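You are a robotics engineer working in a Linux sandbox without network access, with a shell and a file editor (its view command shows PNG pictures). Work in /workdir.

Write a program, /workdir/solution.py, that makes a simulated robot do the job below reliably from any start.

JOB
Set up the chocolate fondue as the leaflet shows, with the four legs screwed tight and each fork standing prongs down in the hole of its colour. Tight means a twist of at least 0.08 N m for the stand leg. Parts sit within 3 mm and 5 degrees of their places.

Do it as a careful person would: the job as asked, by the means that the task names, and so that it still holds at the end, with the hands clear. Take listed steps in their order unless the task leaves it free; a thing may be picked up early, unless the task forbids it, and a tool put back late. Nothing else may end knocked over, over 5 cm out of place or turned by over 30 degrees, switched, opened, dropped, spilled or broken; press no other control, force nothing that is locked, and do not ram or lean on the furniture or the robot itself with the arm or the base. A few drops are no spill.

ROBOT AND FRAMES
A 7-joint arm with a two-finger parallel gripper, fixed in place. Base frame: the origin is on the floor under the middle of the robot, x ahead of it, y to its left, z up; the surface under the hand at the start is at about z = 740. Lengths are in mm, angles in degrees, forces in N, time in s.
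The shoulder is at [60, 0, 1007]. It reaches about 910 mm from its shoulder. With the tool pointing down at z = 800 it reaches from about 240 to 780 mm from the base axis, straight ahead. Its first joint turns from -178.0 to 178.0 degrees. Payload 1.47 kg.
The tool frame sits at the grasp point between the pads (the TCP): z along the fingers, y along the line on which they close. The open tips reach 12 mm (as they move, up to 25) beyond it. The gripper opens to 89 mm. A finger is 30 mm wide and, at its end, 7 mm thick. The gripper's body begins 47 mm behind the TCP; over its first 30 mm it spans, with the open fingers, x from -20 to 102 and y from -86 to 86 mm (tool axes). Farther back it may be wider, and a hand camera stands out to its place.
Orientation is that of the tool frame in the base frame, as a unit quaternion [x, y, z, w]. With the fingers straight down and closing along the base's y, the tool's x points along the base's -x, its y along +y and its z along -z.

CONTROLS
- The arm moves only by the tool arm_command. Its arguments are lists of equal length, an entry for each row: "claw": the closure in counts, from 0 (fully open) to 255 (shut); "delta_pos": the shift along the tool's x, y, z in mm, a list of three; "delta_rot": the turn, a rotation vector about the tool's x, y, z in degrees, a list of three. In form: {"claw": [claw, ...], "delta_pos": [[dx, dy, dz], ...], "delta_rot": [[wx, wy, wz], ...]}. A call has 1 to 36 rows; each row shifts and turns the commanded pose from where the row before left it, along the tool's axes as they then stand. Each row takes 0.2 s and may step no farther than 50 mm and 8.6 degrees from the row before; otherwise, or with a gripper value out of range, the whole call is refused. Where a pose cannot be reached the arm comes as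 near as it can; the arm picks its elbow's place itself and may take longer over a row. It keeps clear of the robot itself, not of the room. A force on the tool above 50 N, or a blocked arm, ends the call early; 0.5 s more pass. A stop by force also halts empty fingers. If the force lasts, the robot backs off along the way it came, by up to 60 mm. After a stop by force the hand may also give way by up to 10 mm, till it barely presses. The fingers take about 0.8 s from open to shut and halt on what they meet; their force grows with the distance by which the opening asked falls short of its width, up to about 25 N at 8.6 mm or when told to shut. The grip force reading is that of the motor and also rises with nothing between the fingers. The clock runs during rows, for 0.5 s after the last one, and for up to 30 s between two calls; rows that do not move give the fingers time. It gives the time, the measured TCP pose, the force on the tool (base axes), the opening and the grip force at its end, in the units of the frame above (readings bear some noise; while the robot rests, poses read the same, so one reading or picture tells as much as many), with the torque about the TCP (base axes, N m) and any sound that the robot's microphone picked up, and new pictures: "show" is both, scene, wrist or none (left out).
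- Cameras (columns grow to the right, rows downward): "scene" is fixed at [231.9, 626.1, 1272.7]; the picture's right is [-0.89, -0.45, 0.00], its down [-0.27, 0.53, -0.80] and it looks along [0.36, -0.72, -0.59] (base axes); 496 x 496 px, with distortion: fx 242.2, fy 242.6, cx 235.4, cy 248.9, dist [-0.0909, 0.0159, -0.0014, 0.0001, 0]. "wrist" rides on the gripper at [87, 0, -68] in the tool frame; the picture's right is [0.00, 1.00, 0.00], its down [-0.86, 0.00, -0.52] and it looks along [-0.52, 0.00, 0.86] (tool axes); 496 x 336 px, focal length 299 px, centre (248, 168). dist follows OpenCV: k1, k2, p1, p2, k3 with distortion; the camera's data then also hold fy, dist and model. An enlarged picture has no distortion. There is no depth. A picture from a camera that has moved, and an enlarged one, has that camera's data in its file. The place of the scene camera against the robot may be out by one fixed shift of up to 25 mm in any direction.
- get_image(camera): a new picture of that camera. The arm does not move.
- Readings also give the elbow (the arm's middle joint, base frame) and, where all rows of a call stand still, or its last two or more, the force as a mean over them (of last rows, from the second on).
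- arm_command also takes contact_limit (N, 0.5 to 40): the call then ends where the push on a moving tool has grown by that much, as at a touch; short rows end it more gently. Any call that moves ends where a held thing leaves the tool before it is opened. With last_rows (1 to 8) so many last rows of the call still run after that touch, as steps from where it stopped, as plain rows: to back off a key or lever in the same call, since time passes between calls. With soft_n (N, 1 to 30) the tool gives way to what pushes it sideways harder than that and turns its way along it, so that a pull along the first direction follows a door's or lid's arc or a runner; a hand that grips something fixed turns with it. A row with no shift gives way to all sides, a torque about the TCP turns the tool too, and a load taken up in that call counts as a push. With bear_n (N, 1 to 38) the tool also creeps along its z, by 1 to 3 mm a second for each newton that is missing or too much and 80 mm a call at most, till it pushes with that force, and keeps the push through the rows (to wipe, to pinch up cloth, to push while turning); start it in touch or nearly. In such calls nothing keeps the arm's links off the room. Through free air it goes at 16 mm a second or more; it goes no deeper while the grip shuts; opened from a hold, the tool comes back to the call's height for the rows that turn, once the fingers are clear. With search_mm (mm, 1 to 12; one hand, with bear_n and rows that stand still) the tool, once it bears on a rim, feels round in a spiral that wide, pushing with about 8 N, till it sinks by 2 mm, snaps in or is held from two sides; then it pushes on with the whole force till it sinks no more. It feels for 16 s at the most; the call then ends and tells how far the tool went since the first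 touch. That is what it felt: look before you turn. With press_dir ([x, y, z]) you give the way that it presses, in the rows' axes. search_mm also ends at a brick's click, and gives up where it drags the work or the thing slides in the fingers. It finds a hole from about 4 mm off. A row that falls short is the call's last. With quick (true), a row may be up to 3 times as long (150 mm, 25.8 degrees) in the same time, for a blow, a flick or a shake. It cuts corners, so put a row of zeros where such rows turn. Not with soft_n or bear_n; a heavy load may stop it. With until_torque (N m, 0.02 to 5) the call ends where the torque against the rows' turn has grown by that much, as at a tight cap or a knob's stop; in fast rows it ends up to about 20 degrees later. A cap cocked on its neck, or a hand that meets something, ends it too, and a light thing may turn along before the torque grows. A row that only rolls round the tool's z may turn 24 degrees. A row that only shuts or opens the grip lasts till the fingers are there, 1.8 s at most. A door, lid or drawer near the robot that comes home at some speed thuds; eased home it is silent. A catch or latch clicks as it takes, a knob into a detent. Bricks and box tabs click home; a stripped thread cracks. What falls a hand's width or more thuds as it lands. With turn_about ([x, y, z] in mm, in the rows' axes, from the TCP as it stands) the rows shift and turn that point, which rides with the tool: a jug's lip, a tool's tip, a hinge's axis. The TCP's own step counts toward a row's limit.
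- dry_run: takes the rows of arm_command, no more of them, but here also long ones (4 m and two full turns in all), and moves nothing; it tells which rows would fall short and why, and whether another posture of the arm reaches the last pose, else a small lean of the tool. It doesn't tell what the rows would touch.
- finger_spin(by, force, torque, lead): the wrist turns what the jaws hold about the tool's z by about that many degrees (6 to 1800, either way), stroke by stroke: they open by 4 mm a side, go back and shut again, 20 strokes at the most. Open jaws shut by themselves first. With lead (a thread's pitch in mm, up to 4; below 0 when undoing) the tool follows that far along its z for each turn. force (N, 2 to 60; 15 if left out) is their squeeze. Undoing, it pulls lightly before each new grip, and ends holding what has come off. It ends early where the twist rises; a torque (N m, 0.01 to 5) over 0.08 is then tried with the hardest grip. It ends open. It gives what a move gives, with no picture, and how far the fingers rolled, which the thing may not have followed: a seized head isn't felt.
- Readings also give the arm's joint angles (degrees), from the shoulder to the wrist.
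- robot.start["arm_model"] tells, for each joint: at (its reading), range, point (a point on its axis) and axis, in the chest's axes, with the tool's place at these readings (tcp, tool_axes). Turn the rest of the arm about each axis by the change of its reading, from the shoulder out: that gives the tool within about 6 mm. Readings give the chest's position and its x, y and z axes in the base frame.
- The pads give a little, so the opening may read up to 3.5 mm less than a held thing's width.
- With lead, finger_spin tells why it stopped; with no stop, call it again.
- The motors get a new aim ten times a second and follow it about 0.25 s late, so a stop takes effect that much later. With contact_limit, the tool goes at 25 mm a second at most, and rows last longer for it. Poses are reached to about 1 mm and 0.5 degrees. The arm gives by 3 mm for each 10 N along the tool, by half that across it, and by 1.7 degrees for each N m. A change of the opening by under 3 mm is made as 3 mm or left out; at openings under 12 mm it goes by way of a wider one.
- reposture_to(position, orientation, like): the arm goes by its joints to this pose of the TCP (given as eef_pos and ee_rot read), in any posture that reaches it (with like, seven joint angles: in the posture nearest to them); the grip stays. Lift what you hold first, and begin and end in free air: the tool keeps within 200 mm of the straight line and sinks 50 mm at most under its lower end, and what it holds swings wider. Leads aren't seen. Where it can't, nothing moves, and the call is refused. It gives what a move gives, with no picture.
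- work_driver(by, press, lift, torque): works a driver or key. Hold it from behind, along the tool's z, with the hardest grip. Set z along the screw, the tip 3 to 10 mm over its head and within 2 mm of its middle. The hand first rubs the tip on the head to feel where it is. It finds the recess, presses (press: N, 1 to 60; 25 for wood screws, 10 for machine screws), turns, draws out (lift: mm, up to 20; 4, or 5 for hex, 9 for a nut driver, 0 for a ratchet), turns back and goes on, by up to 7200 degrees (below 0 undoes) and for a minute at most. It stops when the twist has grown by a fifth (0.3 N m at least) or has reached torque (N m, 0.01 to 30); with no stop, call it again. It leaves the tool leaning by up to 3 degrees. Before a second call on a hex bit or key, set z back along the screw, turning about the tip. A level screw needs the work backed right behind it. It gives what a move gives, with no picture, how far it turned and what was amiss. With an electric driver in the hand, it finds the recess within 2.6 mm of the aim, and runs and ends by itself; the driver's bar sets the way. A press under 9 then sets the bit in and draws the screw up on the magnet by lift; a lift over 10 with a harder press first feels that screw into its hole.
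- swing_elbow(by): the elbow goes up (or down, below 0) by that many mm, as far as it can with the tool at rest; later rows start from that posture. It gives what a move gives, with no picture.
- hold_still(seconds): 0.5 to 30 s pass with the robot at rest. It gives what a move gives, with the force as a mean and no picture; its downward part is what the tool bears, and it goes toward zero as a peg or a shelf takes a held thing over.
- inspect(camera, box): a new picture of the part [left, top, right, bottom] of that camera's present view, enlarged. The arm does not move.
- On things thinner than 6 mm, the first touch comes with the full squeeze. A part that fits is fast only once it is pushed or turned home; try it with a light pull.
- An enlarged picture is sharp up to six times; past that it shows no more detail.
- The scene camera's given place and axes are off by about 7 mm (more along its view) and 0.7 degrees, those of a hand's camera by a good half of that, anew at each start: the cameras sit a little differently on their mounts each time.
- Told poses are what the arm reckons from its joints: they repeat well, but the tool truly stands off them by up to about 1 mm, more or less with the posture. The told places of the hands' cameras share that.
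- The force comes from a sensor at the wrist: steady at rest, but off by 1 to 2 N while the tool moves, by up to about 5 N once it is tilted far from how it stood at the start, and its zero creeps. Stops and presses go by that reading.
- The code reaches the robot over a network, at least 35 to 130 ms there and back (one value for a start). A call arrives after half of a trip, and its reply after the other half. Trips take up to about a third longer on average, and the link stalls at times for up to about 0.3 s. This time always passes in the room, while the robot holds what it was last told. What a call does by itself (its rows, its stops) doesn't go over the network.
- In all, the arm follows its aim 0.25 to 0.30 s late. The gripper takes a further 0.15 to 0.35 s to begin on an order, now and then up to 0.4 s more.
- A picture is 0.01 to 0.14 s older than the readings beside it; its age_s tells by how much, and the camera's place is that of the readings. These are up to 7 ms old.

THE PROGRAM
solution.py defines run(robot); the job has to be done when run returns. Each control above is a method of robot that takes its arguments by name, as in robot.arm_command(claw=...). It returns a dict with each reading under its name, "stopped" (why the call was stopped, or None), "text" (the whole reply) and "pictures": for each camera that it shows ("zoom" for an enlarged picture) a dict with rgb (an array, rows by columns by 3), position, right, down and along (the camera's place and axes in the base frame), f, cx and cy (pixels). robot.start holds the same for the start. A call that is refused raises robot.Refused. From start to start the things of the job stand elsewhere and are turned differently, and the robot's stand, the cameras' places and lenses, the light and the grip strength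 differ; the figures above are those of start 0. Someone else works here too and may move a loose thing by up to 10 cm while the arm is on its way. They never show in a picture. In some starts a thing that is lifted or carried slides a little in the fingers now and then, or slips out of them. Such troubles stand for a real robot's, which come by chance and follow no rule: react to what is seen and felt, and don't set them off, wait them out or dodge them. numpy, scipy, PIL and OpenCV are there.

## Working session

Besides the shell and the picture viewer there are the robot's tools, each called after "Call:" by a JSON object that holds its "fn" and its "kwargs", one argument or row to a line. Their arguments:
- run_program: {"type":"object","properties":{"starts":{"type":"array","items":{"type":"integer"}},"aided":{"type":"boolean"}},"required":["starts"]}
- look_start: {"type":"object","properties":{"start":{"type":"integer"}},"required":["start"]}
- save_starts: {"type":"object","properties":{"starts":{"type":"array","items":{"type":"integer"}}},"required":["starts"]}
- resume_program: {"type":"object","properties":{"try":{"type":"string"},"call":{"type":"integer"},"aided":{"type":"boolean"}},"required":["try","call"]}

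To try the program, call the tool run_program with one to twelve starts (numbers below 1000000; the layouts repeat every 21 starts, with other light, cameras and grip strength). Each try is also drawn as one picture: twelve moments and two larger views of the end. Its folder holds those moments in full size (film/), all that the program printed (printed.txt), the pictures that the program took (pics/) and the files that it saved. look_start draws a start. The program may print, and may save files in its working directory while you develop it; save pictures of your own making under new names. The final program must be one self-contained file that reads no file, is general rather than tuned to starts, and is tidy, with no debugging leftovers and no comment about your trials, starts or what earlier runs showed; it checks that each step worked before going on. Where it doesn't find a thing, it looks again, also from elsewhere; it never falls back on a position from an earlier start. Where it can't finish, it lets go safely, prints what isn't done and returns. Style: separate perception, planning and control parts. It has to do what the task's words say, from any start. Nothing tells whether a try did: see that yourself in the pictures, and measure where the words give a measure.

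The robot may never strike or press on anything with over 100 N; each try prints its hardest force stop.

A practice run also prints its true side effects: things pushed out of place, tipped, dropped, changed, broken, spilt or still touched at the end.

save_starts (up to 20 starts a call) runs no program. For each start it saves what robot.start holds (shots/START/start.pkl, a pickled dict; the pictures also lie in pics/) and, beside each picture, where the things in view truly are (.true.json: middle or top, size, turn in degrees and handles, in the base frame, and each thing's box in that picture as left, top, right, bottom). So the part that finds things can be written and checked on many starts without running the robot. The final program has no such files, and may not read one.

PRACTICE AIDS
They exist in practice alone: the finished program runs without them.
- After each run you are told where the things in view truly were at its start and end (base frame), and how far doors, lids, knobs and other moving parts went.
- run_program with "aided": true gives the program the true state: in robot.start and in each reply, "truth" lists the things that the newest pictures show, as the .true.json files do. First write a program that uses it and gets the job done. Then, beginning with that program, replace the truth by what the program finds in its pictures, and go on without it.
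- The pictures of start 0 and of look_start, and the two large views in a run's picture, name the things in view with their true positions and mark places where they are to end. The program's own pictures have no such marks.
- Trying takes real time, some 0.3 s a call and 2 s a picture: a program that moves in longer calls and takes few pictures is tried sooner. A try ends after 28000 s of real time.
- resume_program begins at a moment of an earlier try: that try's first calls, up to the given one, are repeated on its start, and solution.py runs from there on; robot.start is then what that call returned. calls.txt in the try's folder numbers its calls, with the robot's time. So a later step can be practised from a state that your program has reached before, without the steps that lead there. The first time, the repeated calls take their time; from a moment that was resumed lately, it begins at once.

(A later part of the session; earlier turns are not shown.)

```bash
cd /workdir; cat src/50_hands.py src/38_seats.py
```

```text
# ======================================================================================
# Control: taking parts and putting them down
# ======================================================================================


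class Hands:
    """Takes a part, carries it and puts it down."""

    TOUCH = 4.0         # the force, in N, that counts as a touch
    TIGHT = 0.16        # the twist, in N m, to which a leg is screwed
    LEAST_TURN = 900.0  # a leg that gets tight before it has turned so far is not on its thread

    def __init__(self, arm, pilot, eyes):
        self.arm, self.pilot, self.eyes = arm, pilot, eyes
        self.part, self.grasp, self.origin = None, None, None

    @property
    def scene(self):
        return self.eyes.scene

    @property
    def held_at(self):
        return self.arm.tool @ inverse(self.grasp.hold)

    def note_hold(self, at):
        self.part.at, self.grasp = at, replace(self.grasp, hold=inverse(at) @ self.arm.tool)

    def approach(self, part, plan):
        """Goes to where the plan's grasp begins and measures the part; whether the plan still fits."""
        planned, tool = part.at, plan.grasp.entry(part.at)
        self.scene.failed_grasps.append(tool)
        self.arm.grip(plan.grasp.opening)
        self.pilot.go(backed(tool, APPROACH), self.scene.obstacles(), plan.posture)
        self.scene.failed_grasps.pop()
        if not self.eyes.locate(part, 6):
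            raise Missing(part)
        return np.linalg.norm(apply(part.at, part.kind.box) - apply(planned, part.kind.box), axis=1).max() < 5

    def take(self, part, grasp):
        """Closes the fingers on a part that has been approached, and measures how they hold it."""
        arm, tool = self.arm, grasp.entry(part.at)
        self.scene.failed_grasps.append(tool)
        arm.align(backed(tool, 40))
        if arm.feel(tool, 3, self.TOUCH + 1):
            if not is_near(arm.tool, tool, 3.5, 2):
                raise Trouble(f"the fingers met something on their way to the {part.kind.name}")
            tool = shift(z=max(arm.tool[2, 3] - tool[2, 3], 0) + 0.8) @ tool
        arm.align(tool)
        arm.grip(0)
        self.part, self.grasp, self.origin = part, grasp, part.at
        view = self.eyes.close_up(part.kind, self.held_at, 12)
        self.check_grip()
        self.scene.failed_grasps.pop()
        gripped = shift(z=part.at[2, 3] - self.held_at[2, 3]) @ self.held_at if grasp.skew[1, 2] else part.at
        self.note_hold(as_gripped(view, part.kind, gripped))

    def holds(self):
        return self.part is not None and -4.5 < self.arm.opening - self.grasp.width < 3

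    def check_grip(self):
        if not self.holds():
            raise Trouble(f"the {self.part.kind.name} is not in the grip")

    def gauge(self):
        """Looks whether the held part has slid in the fingers."""
        self.arm.rest()
        self.check_grip()
        self.note_hold(self.eyes.held(self.part.kind, self.held_at, self.grasp.width))

    def bring(self, targets, rise, planned=None):
        """Carries the held part to `rise` above the planned target or else the best other, and returns that one."""
        arm, planner = self.arm, Planner(self.scene, self.part)

        def choices():
            if planned is not None:
                yield planned
            options = sorted(planner.placings(self.grasp, arm.tool, targets, rise), key=lambda option: option[0])
            yield from (target for _, target in options[:20])

        for lifted in (False, True):
            if lifted:
                self.pilot.rise(planner.points, load_boxes(self.part.kind, self.grasp.hold))
            for target in choices():
                carried = planner.carry(self.grasp, arm.tool, arm.joints, target, rise)
                if carried:
                    low = planner.carry_low(self.grasp, arm.tool, arm.joints, target, rise, carried[1] + 20)
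                    arm.follow(low or carried[0])
                    self.check_grip()
                    return target
        raise Trouble(f"the {self.part.kind.name} can't be put down as it is held")

    def lower(self, target, free):
        """Lowers the held part, which is free down to this far above the target, till it bears; returns its height."""
        arm, tool = self.arm, target @ self.grasp.hold
        arm.align(shift(z=max(arm.tool[2, 3] - tool[2, 3], free)) @ tool)
        if not arm.feel(shift(z=free) @ tool, 2.0, self.TOUCH):
            arm.align(shift(z=free) @ tool)
            arm.feel(shift(z=-9) @ tool, 1.0 if free < 30 else 2.0, self.TOUCH)
        self.check_grip()
        return self.held_at[2, 3] - target[2, 3]

    def open(self):
        self.arm.grip(self.grasp.width + RELEASE)
        self.part = self.grasp = None

    def let_go(self):
        self.open()
        self.arm.line(backed(self.arm.tool, APPROACH))

    def put_down(self, planned=None):
        """Puts the held part on the table: as planned, or else within easy reach or where it was."""
        part = self.part
        if planned is None:
            self.gauge()
        target = self.bring(easy_places(self.scene, part) + [self.origin], TABLE_RISE, planned)
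        self.gauge()
        self.lower(target, 5)
        if distance(target, self.origin) < 1 and angle_between(target[:3, 2], self.origin[:3, 2]) < 1:
            part.at = self.origin
        else:
            part.at, part.floor, part.askew = at_rest(part.kind, self.held_at), TABLE, False
        self.let_go()

    def set_down(self):
        """Lowers the held part straight down till it bears on something."""
        self.arm.feel(shift(z=TABLE - self.arm.tool[2, 3]) @ self.arm.tool, 3, self.TOUCH)

    def insert(self, seat, planned):
        """Lowers the held part into its seat, and returns the pose that it is to have there."""
        target = self.bring(seat.targets(self.scene), seat.rise, planned)
        place = self.stick_in(seat, target) if seat.kind is FORK else self.fit_in(seat, target)
        if place is None:
            raise Trouble(f"the {seat.name} does not go in")
        return place

    def fit_in(self, seat, target):
        scene, arm = self.scene, self.arm
        turned = inverse(seat.place(scene)) @ target
        for yaw in seat.yaws:
            self.gauge()
            if not self.eyes.follow_board(self.part):
                raise Trouble("the board is not where it was")
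            target = seat.place(scene) @ turned
            height = self.lower(target @ turn(Z, yaw), seat.rise - 10)
            if seat.kind is LID:
                height = self.tap_in(target, height, seat.play)
            elif height > seat.play - 0.5:
                arm.settle_in(5, 4)
                self.check_grip()
                height = self.held_at[2, 3] - target[2, 3]
            if -7 < height < seat.play:
                return shift(z=-seat.drop) @ target
            arm.line(shift(z=seat.rise - height) @ arm.tool)
        return None

    def tap_in(self, target, height, play):
        """Taps round with the held lid, which bears at this height, till it is in the pot's mouth; returns its height.

        Each tap is made where the mouth is likeliest: off the earlier ones, and the way that its slope pushed.
        """
        arm, spots = self.arm, np.column_stack(grid(span(4.5, 0.3), span(4.5, 0.3), [0]))
        odds, spot = np.exp(-dot(spots, spots) / 8), np.zeros(3)
        for _ in range(10):
            if height < play:
                break
            arm.rest()
            bearing = arm.force
            arm.line(shift(z=3) @ arm.tool)
            arm.rest()
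            untried = np.linalg.norm(spots - spot, axis=1) > 1.4
            odds *= np.exp(unit(spots - spot) @ np.clip(bearing - arm.force, -1.5, 1.5)) * np.where(untried, 1, 0.05)
            spot = spots[np.argmax(odds)]
            height = self.lower(shift(*spot) @ target, 11)
        return height

    def stick_in(self, seat, target):
        """Taps round with the prongs of the held fork, which can't be seen, till they go into the hole."""
        arm = self.arm
        self.gauge()
        measured, idle, free = self.grasp.hold, arm.force, seat.depth + 6
        for swing, aside in FORK_TAPS:
            self.grasp = replace(self.grasp, hold=measured @ shift(y=aside, z=15) @ turn(Y, swing) @ shift(z=-15))
            tool = target @ self.grasp.hold
            arm.align(shift(z=free) @ tool)
            met = arm.feel(shift(z=seat.depth - 15) @ tool, 1, self.TOUCH)
            self.check_grip()
            if met:
                free = max(self.held_at[2, 3] - target[2, 3] + 4, seat.depth + 2)
                arm.line(shift(z=free) @ tool)
            elif self.centre_in_hole(unit(arm.tool[:3, 1] * [1, 1, 0]), idle):
                arm.feel(shift(z=6 - seat.depth) @ arm.tool, 2, self.TOUCH)
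                return target
            else:
                break
        self.grasp = replace(self.grasp, hold=measured)
        arm.line(shift(z=target[2, 3] + seat.rise - self.held_at[2, 3]) @ arm.tool)
        return None

    def centre_in_hole(self, way, idle):
        """Feels for a wall on either side of the prongs, and goes between the two; False if one is missing."""
        arm, start, walls = self.arm, self.arm.tool, []
        for sign in (1, -1):
            for length in sign * np.arange(1.2, 10, 1.2):
                arm.align(shift(*length * way) @ start)
                arm.rest()
                if sign * (idle - arm.force) @ way > 1.2:
                    walls.append(length)
                    break
        arm.align(shift(*np.mean(walls) * way) @ start if len(walls) == 2 else start)
        return len(walls) == 2

    def screw_down(self, place):
        """Screws the held leg, which stands on its stud, down till it is tight. A leg that binds is taken off again."""
        arm, rolled = self.arm, 0
        for angle in (360, 1800, 1800, 1800):
            arm.align(shift(*(place - arm.tool)[:2, 3]) @ frame(-Z, arm.tool[:3, 0], arm.tool[:3, 3]) if rolled else arm.tool)
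            rolled += arm.spin(angle, self.TIGHT)
            if arm.stopped and "nothing" in arm.stopped:
                raise Trouble("the leg left the fingers")
            if arm.stopped and rolled > self.LEAST_TURN:
                return
            if arm.stopped:
                break
        arm.spin(-1800, 2 * self.TIGHT)
        arm.grip(0)
        self.note_hold(shift(*(arm.tool - place)[:2, 3], THREAD_LENGTH) @ place)
        raise Trouble("the leg does not screw down")


# ======================================================================================
# Planning: where the parts go
# ======================================================================================


@dataclass
class Seat:
    """The place of one part, in the board's frame."""

    name: str
    kind: Kind
    at: np.ndarray
    depth: float            # how far above the seat the part may first touch something
    drop: float = 0.0       # how far above the seat it is let go
    spins: tuple = tuple(ANY_SPIN)
    on: Kind = None         # a part on which it is to be centred
    hole: int = None
    play: float = 2.5       # how much higher than that it may bear
    yaws: tuple = (0, 0)    # how it is turned at each try

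    @property
    def rise(self):
        """How far above the place of letting go the part is brought."""
        return self.depth - self.drop + 14

    def place(self, scene):
        at = scene.board @ self.at
        bases = [part for part in scene.parts if part.kind is self.on and part.placed]
        return shift(*(bases[0].at - at)[:2, 3]) @ at if bases else at

    def targets(self, scene):
        return spun(shift(z=self.drop) @ self.place(scene), self.spins)


def side(y):
    return "left" if y > 0 else "right"


def corner(x, y):
    return ("back " if x > 0 else "front ") + side(y)


RING_HEIGHT = BOARD_TOP + LEG_SHOULDER
POT_HEIGHT = RING_HEIGHT - 1
SEATS = (
    [Seat(f"{corner(x, y)} leg", LEG, shift(x, y, BOARD_TOP), STUD_TOP - BOARD_TOP, THREAD_LENGTH, play=1.8) for x, y in STUDS]
    + [Seat("tea light holder", HOLDER, shift(z=SEAT_FLOOR), 6.0),
       Seat("tea light", TEA_LIGHT, shift(z=22.7), 9.0, on=HOLDER),
       Seat("ring", RING, shift(z=RING_HEIGHT), 9.5, spins=(0, 90, 180, 270), yaws=(0, 1.5, -1.5, 3, -3)),
       Seat("pot", POT, shift(z=POT_HEIGHT), 15.0, spins=(180,)),
       Seat("lid", LID, shift(z=POT_HEIGHT + 54.5), 22.0, on=POT, play=3.2)]
    + [Seat(f"{corner(x, y)} dish", DISH, shift(x, y, SEAT_FLOOR), 6.0) for x, y in DISH_SEATS]
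    + [Seat(f"{('inner', 'middle', 'outer')[i % 3]} {side(HOLES[i][1])} fork", FORK, shift(*HOLES[i], FORK_FOOT), 60.0, hole=i)
       for i in (0, 3, 4, 5, 1, 2)])
TABLE_RISE = 15.0
# Guesses at how a fork that misses its hole has swung between the pads, and how far the hand is off to the side
FORK_TAPS = [(0, 0), (1.3, 0), (-1.3, 0), (0.65, 2.5), (-0.65, -2.5), (0.65, -2.5), (-0.65, 2.5), (2.6, 0), (-2.6, 0)]


def sits(kind, at, place):
    """Whether a part at this pose is in its place. A fork may lean in its hole."""
    lean, height = angle_between(at[:3, 2], Z), abs(at[2, 3] - place[2, 3])
    if kind is FORK:
        return distance(at @ shift(z=BLOCK_TOP - FORK_FOOT), place) < 6 and height < 12 and lean < 8
    turned = kind is POT and abs(wrap(heading(at[:3, 0]) - heading(place[:3, 0]))) > 3.5
    return distance(at, place) < 4 and height < 2.6 and lean < 3 and not turned


def at_rest(kind, at):
    """The pose in which a part comes to rest when it is let go on the table at this one."""
    if upright(at):
        return shift(*at[:2, 3]) @ turn(Z, heading(at[:3, 0])) @ STANDING
    return shift(*at[:2, 3]) @ turn(Z, heading(at[:3, 2])) @ kind.rests[kind is FORK].pose


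def standing_places(scene, part):
    return [at for place in resting_places(scene, part, STANDING)[:3] for at in spun(place, ANY_SPIN[::2])]


def lying_places(scene, part):
    rest = part.kind.rests[part.kind is FORK].pose
    return [at for place in resting_places(scene, part, rest, (180, 130, 230))[:6] for at in spun(place, (0, 15, -15))]


def easy_places(scene, part):
    """Poses on the table from which the part is easy to take."""
    stands, lies = part.kind is not FORK, part.kind.is_rod
    return (standing_places(scene, part) if stands else []) + (lying_places(scene, part) if lies else [])


def plan_aside(scene, part):
    """A transfer that puts the part down within easy reach; None if there is none."""
    planner, grasps, places = Planner(scene, part), grasps_for(part), easy_places(scene, part)
    return (planner.transfer(grasps, places, TABLE_RISE, limit=240)
            or planner.transfer(grasps + odd_grasps(part), places, TABLE_RISE))


def plan_move(scene, part, seat):
    """The next transfer that brings the part nearer to its seat, if there is one, and whether it ends there.

    A leg that lies is first stood up, to be taken along its axis. A part that lies askew, or can be
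    taken only awkwardly or not so that it goes into its seat, is first put down within easy reach.
    """
    if part.askew:
        return plan_aside(scene, part), False
    planner, grasps = Planner(scene, part), grasps_for(part)
    ends = part.kind is not LEG or upright(part.at)
    if ends:
        onward = ([grasp for grasp in grasps if part.kind is not LEG or grasp.cost == 0], seat.targets(scene), seat.rise)
    else:
        onward = (grasps, standing_places(scene, part), TABLE_RISE)
    plan = planner.transfer(*onward, limit=130 + 100 * part.moves)
    aside = None if plan else plan_aside(scene, part)
    return (aside, False) if aside else (plan or planner.transfer(*onward), ends)


def nearest_blocker(scene, part):
    """The loose part that is most likely to be in the way of this one; None if all are well clear of it."""
    others = [other for other in scene.parts if not (other is part or other.placed or other.kind is FORK)]
    gaps = [cKDTree(other.points).query(part.points[::5])[0].min() - 0.5 * other.kind.box[1, 2] + 40 * other.moves
            for other in others]
    return others[np.argmin(gaps)] if others and min(gaps) < 90 else None
```

```bash
cd /workdir; cat src/45_eyes.py
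```

```text
# ======================================================================================
# Control: looking
# ======================================================================================


class Eyes:
    """Points the hand camera at things, and keeps the scene up to date with what it sees."""

    HIGH = 400.0        # the range of views from which the hand clears everything on the table

    def __init__(self, robot, arm, pilot):
        self.robot, self.arm, self.pilot = robot, arm, pilot
        self.mount, self.scene = None, None
        self.lens = self.take(robot.start["pictures"]["wrist"])

    def take(self, picture):
        return View(picture, self.mount, self.arm.tool, self.arm.opening)

    def view(self):
        self.arm.rest()
        return self.take(self.robot.get_image(camera="wrist")["pictures"]["wrist"])

    def zoom(self, points, margin=12.0):
        """An enlarged view of these points and this many mm round them."""
        self.arm.rest()
        points = apply(self.lens.tool @ inverse(self.arm.tool), points)
        size, uv = np.array(self.lens.rgb.shape[1::-1]), self.lens.project(points)
        margin = margin * self.lens.f / max(np.median(self.lens.depth(points)), 50)
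        low, high = np.clip([uv.min(0) - margin, uv.max(0) + margin], 0, size)
        half = size / 2 * max(((high - low) / size).max(), 1 / 6)
        centre = np.clip((low + high) / 2, half, size - half)
        box = np.r_[centre - half, centre + half].round().astype(int).tolist()
        return self.take(self.robot.inspect(camera="wrist", box=box)["pictures"]["zoom"])

    def obstacles(self):
        return self.scene.obstacles() if self.scene else np.zeros((0, 3))

    def go(self, tool):
        self.pilot.go(tool, self.obstacles())

    def go_above(self, point, range_, yaw=None, least_slant=0):
        self.go(overhead(point, range_, self.obstacles(), yaw, least_slant))
        self.arm.grip(FULL_OPENING)

    def view_from_above(self, point, yaw=None):
        self.go_above(point, self.HIGH, yaw)
        return self.view()

    def seek_board(self):
        for radius, bearing in itertools.product((570, 430), (0, 30, -30, 60, -60, 90, -90)):
            board = find_board(self.view_from_above(radius * direction(bearing) + [SHOULDER[0], 0, TABLE]))
            if board is not None:
                return board
        raise Trouble("the board was not found")

    def sweep(self, board, shift_by=(0, 0)):
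        """Views that cover the table round the board."""
        spots = [(40, y) for y in (-370, -125, 125, 370)] + [(-190, y) for y in (370, 125, -125, -370)]
        return [self.view_from_above(apply(board, [x + shift_by[0], y + shift_by[1], 0])) for x, y in spots]

    def start(self):
        """Finds the board, calibrates the camera on it and surveys the table."""
        board, wide, enlarged = self.seek_board(), [], []
        for yaw in (0, 80, -80):
            wide.append(self.view_from_above(board[:3, 3], heading(board[:3, 0]) + yaw))
            for holes in (HOLES[:3], HOLES[3:]) if yaw else ():
                enlarged.append(self.zoom(apply(board, np.c_[holes, [BLOCK_TOP] * 3]), 22))
        views = self.sweep(board)
        self.mount, board = calibrate(wide + views[1:3], BOARD_OUTLINE, np.eye(4), board, 12)
        for view in views + [self.lens]:
            view.mount(self.mount)
        self.scene = scene = Scene(board)
        for fixture in FIXTURES:
            scene.add_fixture(find_fixture(views, fixture, board), fixture.boxes)
        for yaw in (90, 0, -90):
            self.go(board @ shift(z=160) @ turn(Z, yaw) @ DOWN)
            enlarged.append(self.zoom(apply(board, np.c_[STUDS, [STUD_TOP] * 4]), 10))
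        for _ in range(3):
            self.mount, scene.board = calibrate(wide + views + enlarged, BOARD_SIGNS, self.mount, scene.board, 6)
            for view in wide + views + enlarged + [self.lens]:
                view.mount(self.mount)
            if score(wide, BOARD_SIGNS, scene.board) > 0.48:
                break
        scene.hole_colours = hole_colours(enlarged[:4], scene.board)
        self.take_stock(views)

    def take_stock(self, views):
        """Adds the parts that these views show resting on the table, and that are not known yet."""
        scene = self.scene
        for kind in KINDS:
            for view, part in itertools.product(views, scene.parts):
                view.cover(part.points)
            for sureness, part in find_parts(views, kind, scene)[:kind.count + 4]:
                if (scene.lacks(kind) and scene.has_room_for(part)
                        and (sureness > kind.sure or self.confirm(part, 0.2) and scene.has_room_for(part))):
                    scene.parts.append(part)
                    scene.note_rack()

    def close_up(self, kind, at, margin):
        return self.zoom(apply(at, kind.surface[::9]), margin)

    def held(self, kind, at, width):
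        """The pose of a part that was gripped at this one, where it is this wide."""
        if kind is not FORK or width != HANDLE_WIDTH:
            return in_hand(self.close_up(kind, at, 18), kind, at)
        found = at
        for margin in (16, 7):
            top, foot = (self.zoom(apply(found, np.outer(ends, Z)), margin) for ends in ((152, 170), (92, 108)))
            found = fork_in_hand(top, foot, at)
        return found

    def measure(self, part, limit, least=-1.0):
        """The pose of a part that rests within limit of where it is thought to be.

        None if its outline is not there, or if it has less than this likeness.
        """
        kind = part.kind
        view = self.close_up(kind, part.at, limit + (8 if upright(part.at) else 16))
        for other in self.scene.parts:
            if other is not part and kind.is_rod and not upright(part.at):
                view.cover(other.points)
        at, match = measured(view, kind, part.at, limit)
        return at if match > 0.3 and likeness([view], kind, at) > least else None

    def locate(self, part, limit, least=-1.0):
        """Corrects the part's pose by what is seen from here; False if it is not there."""
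        at = self.measure(part, limit, least)
        if at is not None:
            part.at = at
        return at is not None

    def confirm(self, part, least=-1.0):
        """Whether a closer look shows the part; its pose is corrected by it."""
        self.go_above(part.middle, self.HIGH - 40, least_slant=16 * (part.kind is LEG and upright(part.at)))
        return self.locate(part, 6, least)

    def review(self, part):
        """Makes sure that the loose parts between this one and the board are still where they were."""
        scene = self.scene
        view = self.view_from_above(0.8 * part.middle + 0.2 * scene.board[:3, 3])
        doubtful = [other for other in scene.parts if not other.placed and showing([view], other.kind.outline, other.at, 0.9)
                    and likeness([view], other.kind, settle([view], other.kind, other.at, 3)) < other.kind.sure
                    and self.measure(other, 5) is None]
        gone = [other for other in doubtful if not self.confirm(other)]
        for other in gone:
            scene.parts.remove(other)
        for other in gone:
            self.find_again(other)
        if part in gone:
            raise Trouble(f"the {part.kind.name} was moved")

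    def from_all_round(self, point, range_, take):
        """The views that `take` gives from different sides of a point."""
        views = []
        for tool in all_round(point, range_, self.obstacles()):
            with suppress(Trouble):
                self.go(tool)
                self.arm.grip(FULL_OPENING)
                views.append(take())
        if not views:
            raise Trouble("a view is out of reach")
        return views

    def without_known(self, views, kind):
        """The views, with the known parts of this kind left out; forks are told apart by their colours."""
        for view, part in itertools.product(views, self.scene.parts):
            if part.kind is kind and kind is not FORK:
                view.cover(part.points)
        return views

    def examine(self, kind, at):
        """The likeness of a part that may lie near this pose in any way, and that part."""
        try:
            views = self.from_all_round(apply(at, kind.middle), self.HIGH - 30, lambda: self.close_up(kind, at, 18))
        except Trouble:
            return 0.0, None
        return identified(self.without_known(views, kind), kind, at, self.scene)

    def search(self, kind, near=None, colour=None):
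        """Looks for a part that is not accounted for, round this point and then all over the table; whether it was found."""
        scene, tried = self.scene, []
        colour = colour if kind is FORK else None
        for offset in [None] * (near is not None) + [(0, 0), (100, 70), (-50, -70)]:
            aim, finds = None if offset else np.r_[near[:2], TABLE + 30], []
            views = self.sweep(scene.board, offset) if offset else self.from_all_round(aim, self.HIGH, self.view)
            for at in leads(self.without_known(views, kind), kind, scene, colour, aim):
                if not any(lie_alike(kind, at, other) for other in tried):
                    tried.append(at)
                    finds.append(self.examine(kind, at))
                    if finds[-1][0] > 0.5 or len(finds) == 4:
                        break
            for sureness, part in surest(finds):
                if sureness > 0.3 and (colour is None or has_tint(colour)(part.colour)):
                    scene.parts.append(part)
                    return True
        return False

    def find_again(self, lost):
        """Looks for a part that has gone from its pose. A fork may have been moved together with its rack."""
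        if self.search(lost.kind, lost.middle, lost.colour):
            found = self.scene.parts[-1]
            if lost.in_rack and found.in_rack and distance(lost.at, found.at) > 10:
                self.scene.note_rack()

    def find_sockets(self, ring):
        """Looks under the ring's rim to see how it is turned."""
        matches, lead = [], 0
        for tool in low_views(self.scene, ring):
            if len(matches) < 2 or lead < 0.6:
                with suppress(Trouble):
                    self.go(tool)
                    matches.append(socket_matches(self.close_up(RING, ring.at, 6), ring.at))
                    angle, lead = best_turn(sum(matches))
        if lead < 0.2:
            raise Trouble("the ring's sockets don't show")
        ring.at, ring.keyed = ring.at @ turn(Z, angle), True

    def follow_board(self, held=None):
        """Corrects the board's pose by a view from here, and the pot's if the lid is held; False if it is not there."""
        scene, view = self.scene, self.view()
        placed = [part for part in scene.parts if part.placed]
        for part in placed + [held] * bool(held):
            view.hide(part.points[::3])
        board = track_board(view, scene.board)
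        if board is None:
            return False
        scene.move_board(board)
        for pot in (part for part in placed if part.kind is POT and held and held.kind is LID):
            view.mount(self.mount)
            view.hide(held.points[::3])
            pot.at = under_lid(view, pot.at)
        return True

    def check_board(self):
        """Looks at the board from above, and finds it anew if it was moved."""
        self.go_above(self.scene.board[:3, 3], self.HIGH - 30)
        if not self.follow_board():
            board = self.seek_board()
            self.scene.move_board(fit([self.view()], BOARD_OUTLINE, board, [3, 3, 0, 0, 0, 1], reaches=(4, 3, 2)))
            self.go_above(self.scene.board[:3, 3], self.HIGH - 30)
            self.follow_board()

    def check_seat(self, part, place):
        """Whether a part that was just let go sits at this place on the board, seen from here and from above."""
        scene, kind = self.scene, part.kind
        local = inverse(scene.board) @ place
        views = [self.close_up(kind, place, 15)]
        self.check_board()
        place = scene.board @ local
        views.append(self.close_up(kind, place, 15))
        at, sureness = on_seat(views, kind, place)
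        if sureness < 0.25:
            raise Missing(part)
        part.at = at
        return sits(kind, at, place)
```

```bash
cd /workdir; ls runs/028_start163 | grep -v "pkl\|state" | head; head -30 runs/028_start163/calls.txt | cut -c1-200; awk 'length>120' sol.py | wc -l; awk 'length>130' sol.py | wc -l;  awk 'length>130' sol.py; cat dev.py | head -120
```

```text
calls.txt
film
film.png
log.txt
pics
printed.txt
solution.py
1 6.6 s arm_command
2 7.7 s hold_still
3 7.8 s get_image
4 12.2 s arm_command
5 13.3 s hold_still
6 13.4 s get_image
7 17.1 s arm_command
8 18.2 s hold_still
9 18.3 s get_image
10 21.9 s arm_command
11 23.1 s hold_still
12 23.2 s get_image
13 23.3 s inspect
14 23.4 s inspect
15 29.2 s arm_command
16 30.4 s hold_still
17 30.4 s get_image
18 30.6 s inspect
19 30.7 s inspect
20 34.8 s arm_command
21 35.9 s hold_still
22 36.0 s get_image
23 38.9 s arm_command
24 39.9 s hold_still
25 40.0 s get_image
26 43.1 s arm_command
27 44.2 s hold_still
28 44.3 s get_image
29 47.2 s arm_command
30 48.3 s hold_still
38
3
RING_FROM_LOW = Outline().rim(13.6, 68.1, 72).rim(13.2, 43.8, 48).end(9.3, 68.1, False, 24, angles=(20, 160)).sides((10, 13), 68.2, 3)
        return np.maximum(np.linalg.norm(np.diff(positions, axis=0), axis=1) / ROW_LENGTH, np.diff(turned) * sweep.angle / ROW_ANGLE)
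        yield list(pose(sweep.rotations(np.interp(ticks, times, turned)), np.column_stack([np.interp(ticks, times, p) for p in path.T])))
import pickle, time, os, traceback
np.set_printoptions(precision=1, suppress=True, linewidth=200)
LOG = open('log.txt', 'a')
class Spy:
    def __init__(s, robot):
        s.r = robot; s.start = robot.start; s.Refused = robot.Refused; s.n = 0; s.last = robot.start; s.truth = {}
    def __getattr__(s, name):
        def call(**k):
            s.n += 1
            try: rep = getattr(s.r, name)(**k)
            except s.Refused as e:
                log('REFUSED', name, str(e)[:200]); raise
            if 'eef_pos' in rep: s.last = rep
            if 'truth' in rep: s.truth = rep['truth']
            st = rep.get('stopped')
            if name not in ('arm_command', 'get_image', 'inspect', 'hold_still', 'reposture_to') or (st and 'by as much' not in st) or 'bear_n' in k or 'sound' in rep['text']:
                log('   >', name, {a: b for a, b in k.items() if a not in ('claw', 'delta_pos', 'delta_rot', 'press_dir', 'like', 'orientation', 'position')}, '|', brief(rep))
            return rep
        return call
def brief(rep):
    skip = ('wrist_force', 'joints allow', 'clock', 'eef_pos', 'ee_rot', 'joint angles', 'elbow', 'chest', 'grasp_force')
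    return ' ; '.join(l for l in rep['text'].split('\n') if l and not l.startswith(skip))[:520]
SPY = None
def log(*a):
    print('%4d %6.1f' % (SPY.n + BASE[0], SPY.last['clock']), *a, file=LOG, flush=True)
def six(t): return np.r_[t[:3, 3], rotation_vector(t)]
NV = [0]
def keep(view, tag, items=()):
    NV[0] += 1; f = 'v%03d_%s' % (NV[0], tag); st = dict(view.__dict__); st['fields'] = {}
    st['rgb'] = view.rgb.astype(np.uint8); del st['tone']; st['clear'] = view.clear > .5
    pickle.dump(dict(view=st, items=[(n, t) for n, t in items], truth=SPY.truth), open(f + '.pkl', 'wb'))
    return f[:4]
LASTV = [None]
def true_near(p, r=25):
    c = [t for t in SPY.truth if np.linalg.norm(np.array(t['centre'][:2]) - p[:2]) < r and 'board' not in t['name']] if SPY.truth else []
    return ' '.join('T[%s %s y%s t%s]' % (t['name'][-6:], np.array(t['centre']) - p, t.get('yaw'), t.get('tilt')) for t in c)
KN = {k.name: k for k in KINDS}
BASE = [0]
def save_state(job, name):
    eyes = job.eyes; arm = eyes.arm; arm.rows([arm.tool], show='wrist'); S = eyes.scene
    pickle.dump(dict(mount=eyes.mount, claw=arm.claw, left=job.left, scene={**S.__dict__, 'parts': [{**p.__dict__, 'kind': p.kind.name} for p in S.parts]}), open('s%d.state' % (SPY.n + BASE[0]), 'wb'))
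    log('STATE', name)
def load_state(job, run, call):
    eyes = job.eyes; d = pickle.load(open('/workdir/runs/%s/s%d.state' % (run, call), 'rb')); S = Scene.__new__(Scene); S.__dict__.update(d['scene']); parts = []
    for q in S.parts:
        p = Part.__new__(Part); p.__dict__.update(q); p.kind = KN[q['kind']]; parts.append(p)
    S.parts = parts; S.failed_grasps = []; eyes.scene = S; eyes.mount = d['mount']; eyes.lens.mount(d['mount']); eyes.arm.claw = d['claw']; BASE[0] = call; job.left = d['left']
def desc(pl):
    if pl is None: return 'NONE'
    g = pl.grasp; z = g.hold[:3, 2]; t = pl.target @ g.hold
    return 'c%d w%d h%d ln%d sk%d cam%+d tilt%d' % (pl.cost, g.width, apply(g.hold, 25 * Z)[2], round(-np.degrees(np.arcsin(np.clip(z[2], -1, 1)))), rotation_vector(g.skew)[0], np.sign(g.hold[2, 0]), angle_between(t[:3, 2], -Z))
def safely(f, *a, **k):
    try: f(*a, **k)
    except Exception: log('HOOKBUG', traceback.format_exc()[-200:].replace('\n', ' '))
def hook(cls, name, after=None, before=None):
    f = getattr(cls, name) if cls else globals()[name]
    def g(*a, **k):
        if before: safely(before, *a, **k)
        r = f(*a, **k)
        if after: safely(after, r, *a, **k)
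        return r
    if cls: setattr(cls, name, g)
    else: globals()[name] = g
def yawd(a, b): i = 2 - 2 * upright(b); return wrap(heading(a[:3, i]) - heading(b[:3, i]))
hook(Eyes, 'take', lambda r, s, p: LASTV.__setitem__(0, r))
def _m(r, s, part, limit, least=-1):
    at = part.at if r is None else r; v = LASTV[0]
    log('measure', part.kind.name, 'NO' if r is None else 'ok', '%.2f L%.2f' % (score([v], part.kind.outline_at(at), at, .6), likeness([v], part.kind, at)), 'B' * int(part.floor > TABLE), apply(at, part.kind.middle), 'moved', (at - part.at)[:3, 3], '%.1f' % yawd(at, part.at), keep(v, 'loc', [(part.kind.name, at)]))
hook(Eyes, 'measure', _m)
hook(Eyes, 'view_from_above', lambda r, s, *a: log('above', r.eye, keep(r, 'above', [(p.kind.name, p.at) for p in s.scene.parts])) if s.scene else None)
hook(Eyes, 'start', lambda r, s: log('board', six(s.scene.board), 'mount', six(s.mount), [(k.name, s.scene.lacks(k)) for k in KINDS if s.scene.lacks(k)]))
def _pd(p): return '%s tilt%d %s%s' % (p.middle, angle_between(p.at[:3, 2], Z), 'A' * int(p.askew), 'B' * int(p.floor > TABLE))
hook(Eyes, 'search', lambda r, s, kind, near=None, colour=None: log('SEARCHED', kind.name, near, _pd(s.scene.parts[-1]) if r else 'NOTHING', 'cpu %d' % time.process_time()))
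hook(None, 'identified', lambda r, vs, k, at, sc: log('examined', k.name, '%.2f' % r[0], _pd(r[1]), [keep(v, 'exam', [(k.name, r[1].at)]) for v in vs], true_near(r[1].middle, 40)))
hook(Eyes, 'without_known', lambda r, s, vs, k: log('searchviews', [keep(v, 'wide', []) for v in vs]) if len(vs) <= 4 and vs[0].f < 310 else None)
hook(Arm, 'feel', lambda r, s, goal, pace, force: log('met', (s.tool - goal)[:3, 3], s.force) if r and force == 5 else None)
hook(Planner, 'carry_low', lambda r, *a: None if r else log('NO LOW ROUTE'))
hook(Arm, 'reposture', lambda r, s, t, like: log('reposture', r, t[:3, 3], (s.joints - like).round()))
hook(None, 'plan_move', lambda r, sc, part, seat: log('plan', part.kind.name, desc(r[0]), 'END' if r[1] else 'table', r[0] and r[0].posture.round(), 'cpu %d' % time.process_time()))
def _rel(v, a, b): return '%s %s' % (v.tool[:3, :3].T @ (apply(a, apply(inverse(b) @ v.tool, 15 * Z)) - apply(v.tool, 15 * Z)), v.tool[:3, :3].T @ rotation_vector(a @ inverse(b)))
hook(None, 'as_gripped', lambda r, v, k, at: log('gripped w%.1f' % v.opening, _rel(v, r, at), '%.2f' % score([v], k.outline_at(r), r, .8, least=.3), keep(v, 'grip', [(k.name, r)])))
hook(None, 'in_hand', lambda r, v, k, at: log('in_hand w%.1f' % v.opening, _rel(v, r, at), '%.2f %.2f' % (score([v], k.outline_at(r), at, .8, least=.3), score([v], k.outline_at(r), r, .8, least=.3)), keep(v, 'held', [(k.name, at), (k.name, r)]), true_near(apply(r, k.middle))))
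hook(None, 'track_board', lambda r, v, b: log('track', 'LOST' if r is None else '%s %.2f s%.2f n%d' % ((r - b)[:2, 3], yawd(r, b), score([v], BOARD_SIGNS, r, 1.0, least=0), BOARD_SIGNS.in_picture(r, v)[3].sum()), keep(v, 'board', [('board', b if r is None else r)])))
hook(None, 'socket_matches', lambda r, v, at: log('ring_turn %.1f %.2f' % (wrap(heading(at[:3, 0]) + best_turn(r)[0], 90), best_turn(r)[1]), keep(v, 'ring', [('ring', at)]), true_near(at[:3, 3])))
hook(None, 'on_seat', lambda r, vs, k, at: len(vs) == 2 and log('on_seat', k.name, (r[0] - at)[:3, 3], rotation_vector(r[0] @ inverse(at)), '%.2f' % r[1], [keep(v, 'seat', [(k.name, r[0])]) for v in vs], true_near(apply(at, k.middle), 8)))
hook(None, 'under_lid', lambda r, v, at: log('under_lid', (r - at)[:2, 3], '%.2f' % score([v], POT_MOUTH, r, .8, least=.1), POT_MOUTH.in_picture(r, v)[3].sum()))
hook(Hands, 'lower', lambda r, s, *a: log('lowered %.1f' % r, 'touch' if s.arm.stopped else 'FREE', s.arm.joints.round()))
_z = [0]
def _b(s, *a): _z[0] = s.tool
hook(Arm, 'settle_in', lambda r, s, *a: log('settled', (s.tool - _z[0])[:3, 3]), _b)
hook(Arm, 'spin', lambda r, s, *a: log('spun', (s.tool - _z[0])[:3, 3], s.joints.round()), _b)
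def _tr(job, t):
    log('TROUBLE', t, '|', [f.name for f in traceback.extract_tb(t.__traceback__) if f.name != 'g'], job.arm.tool[:3, 3], 'w%.1f' % job.arm.opening)
    if not isinstance(t, Missing): keep(job.eyes.view(), 'trouble', [(p.kind.name, p.at) for p in job.scene.parts]); SPY.get_image(camera='scene')
hook(Job, 'recover', before=_tr)
hook(Job, 'fill', before=lambda j, seat: save_state(j, '==== ' + seat.name))
def setup(robot):
    global SPY
    SPY = Spy(robot); return Job(SPY)
def number(): return int(os.getcwd().split('start')[-1].split('_')[0])
def guarded(job, f):
    try: f()
    except Exception: log('CRASH', traceback.format_exc()[-900:])
    log('END', {k: v for k, v in job.left.items() if v != 'not begun'}, len(job.left), 'cpu %d' % time.process_time())
hook(None, 'fork_in_hand', lambda r, top, foot, at: log('fork_in_hand', _rel(top, r, at), '%.2f' % score([top], HANDLE_TOP, r, .3, least=1), [keep(v, 'hfork', [('fork', at), ('fork', r)]) for v in (top, foot)], true_near(apply(r, FORK.middle))))
_feel = Arm.feel
def feel(s, goal, pace, force):
    r = _feel(s, goal, pace, force)
    if any(f.name == 'stick_in' for f in traceback.extract_stack()): log('tap', r, '%.1f' % (s.tool - goal)[2, 3], s.force)
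    return r
Arm.feel = feel
_rest = Arm.rest
def rest(s):
    _rest(s)
    if any(f.name == 'centre_in_hole' for f in traceback.extract_stack()): WIG.append('%.1f:%.1f' % ((s.tool - WIG[0][0])[:3, 3] @ WIG[0][1], (WIG[0][2] - s.force) @ WIG[0][1]))
Arm.rest = rest; WIG = []
hook(Hands, 'centre_in_hole', lambda r, *a: log('wiggle', r, *WIG[1:]), lambda s, way, idle: WIG.__setitem__(slice(None), [(s.arm.tool, way, idle)]))
```

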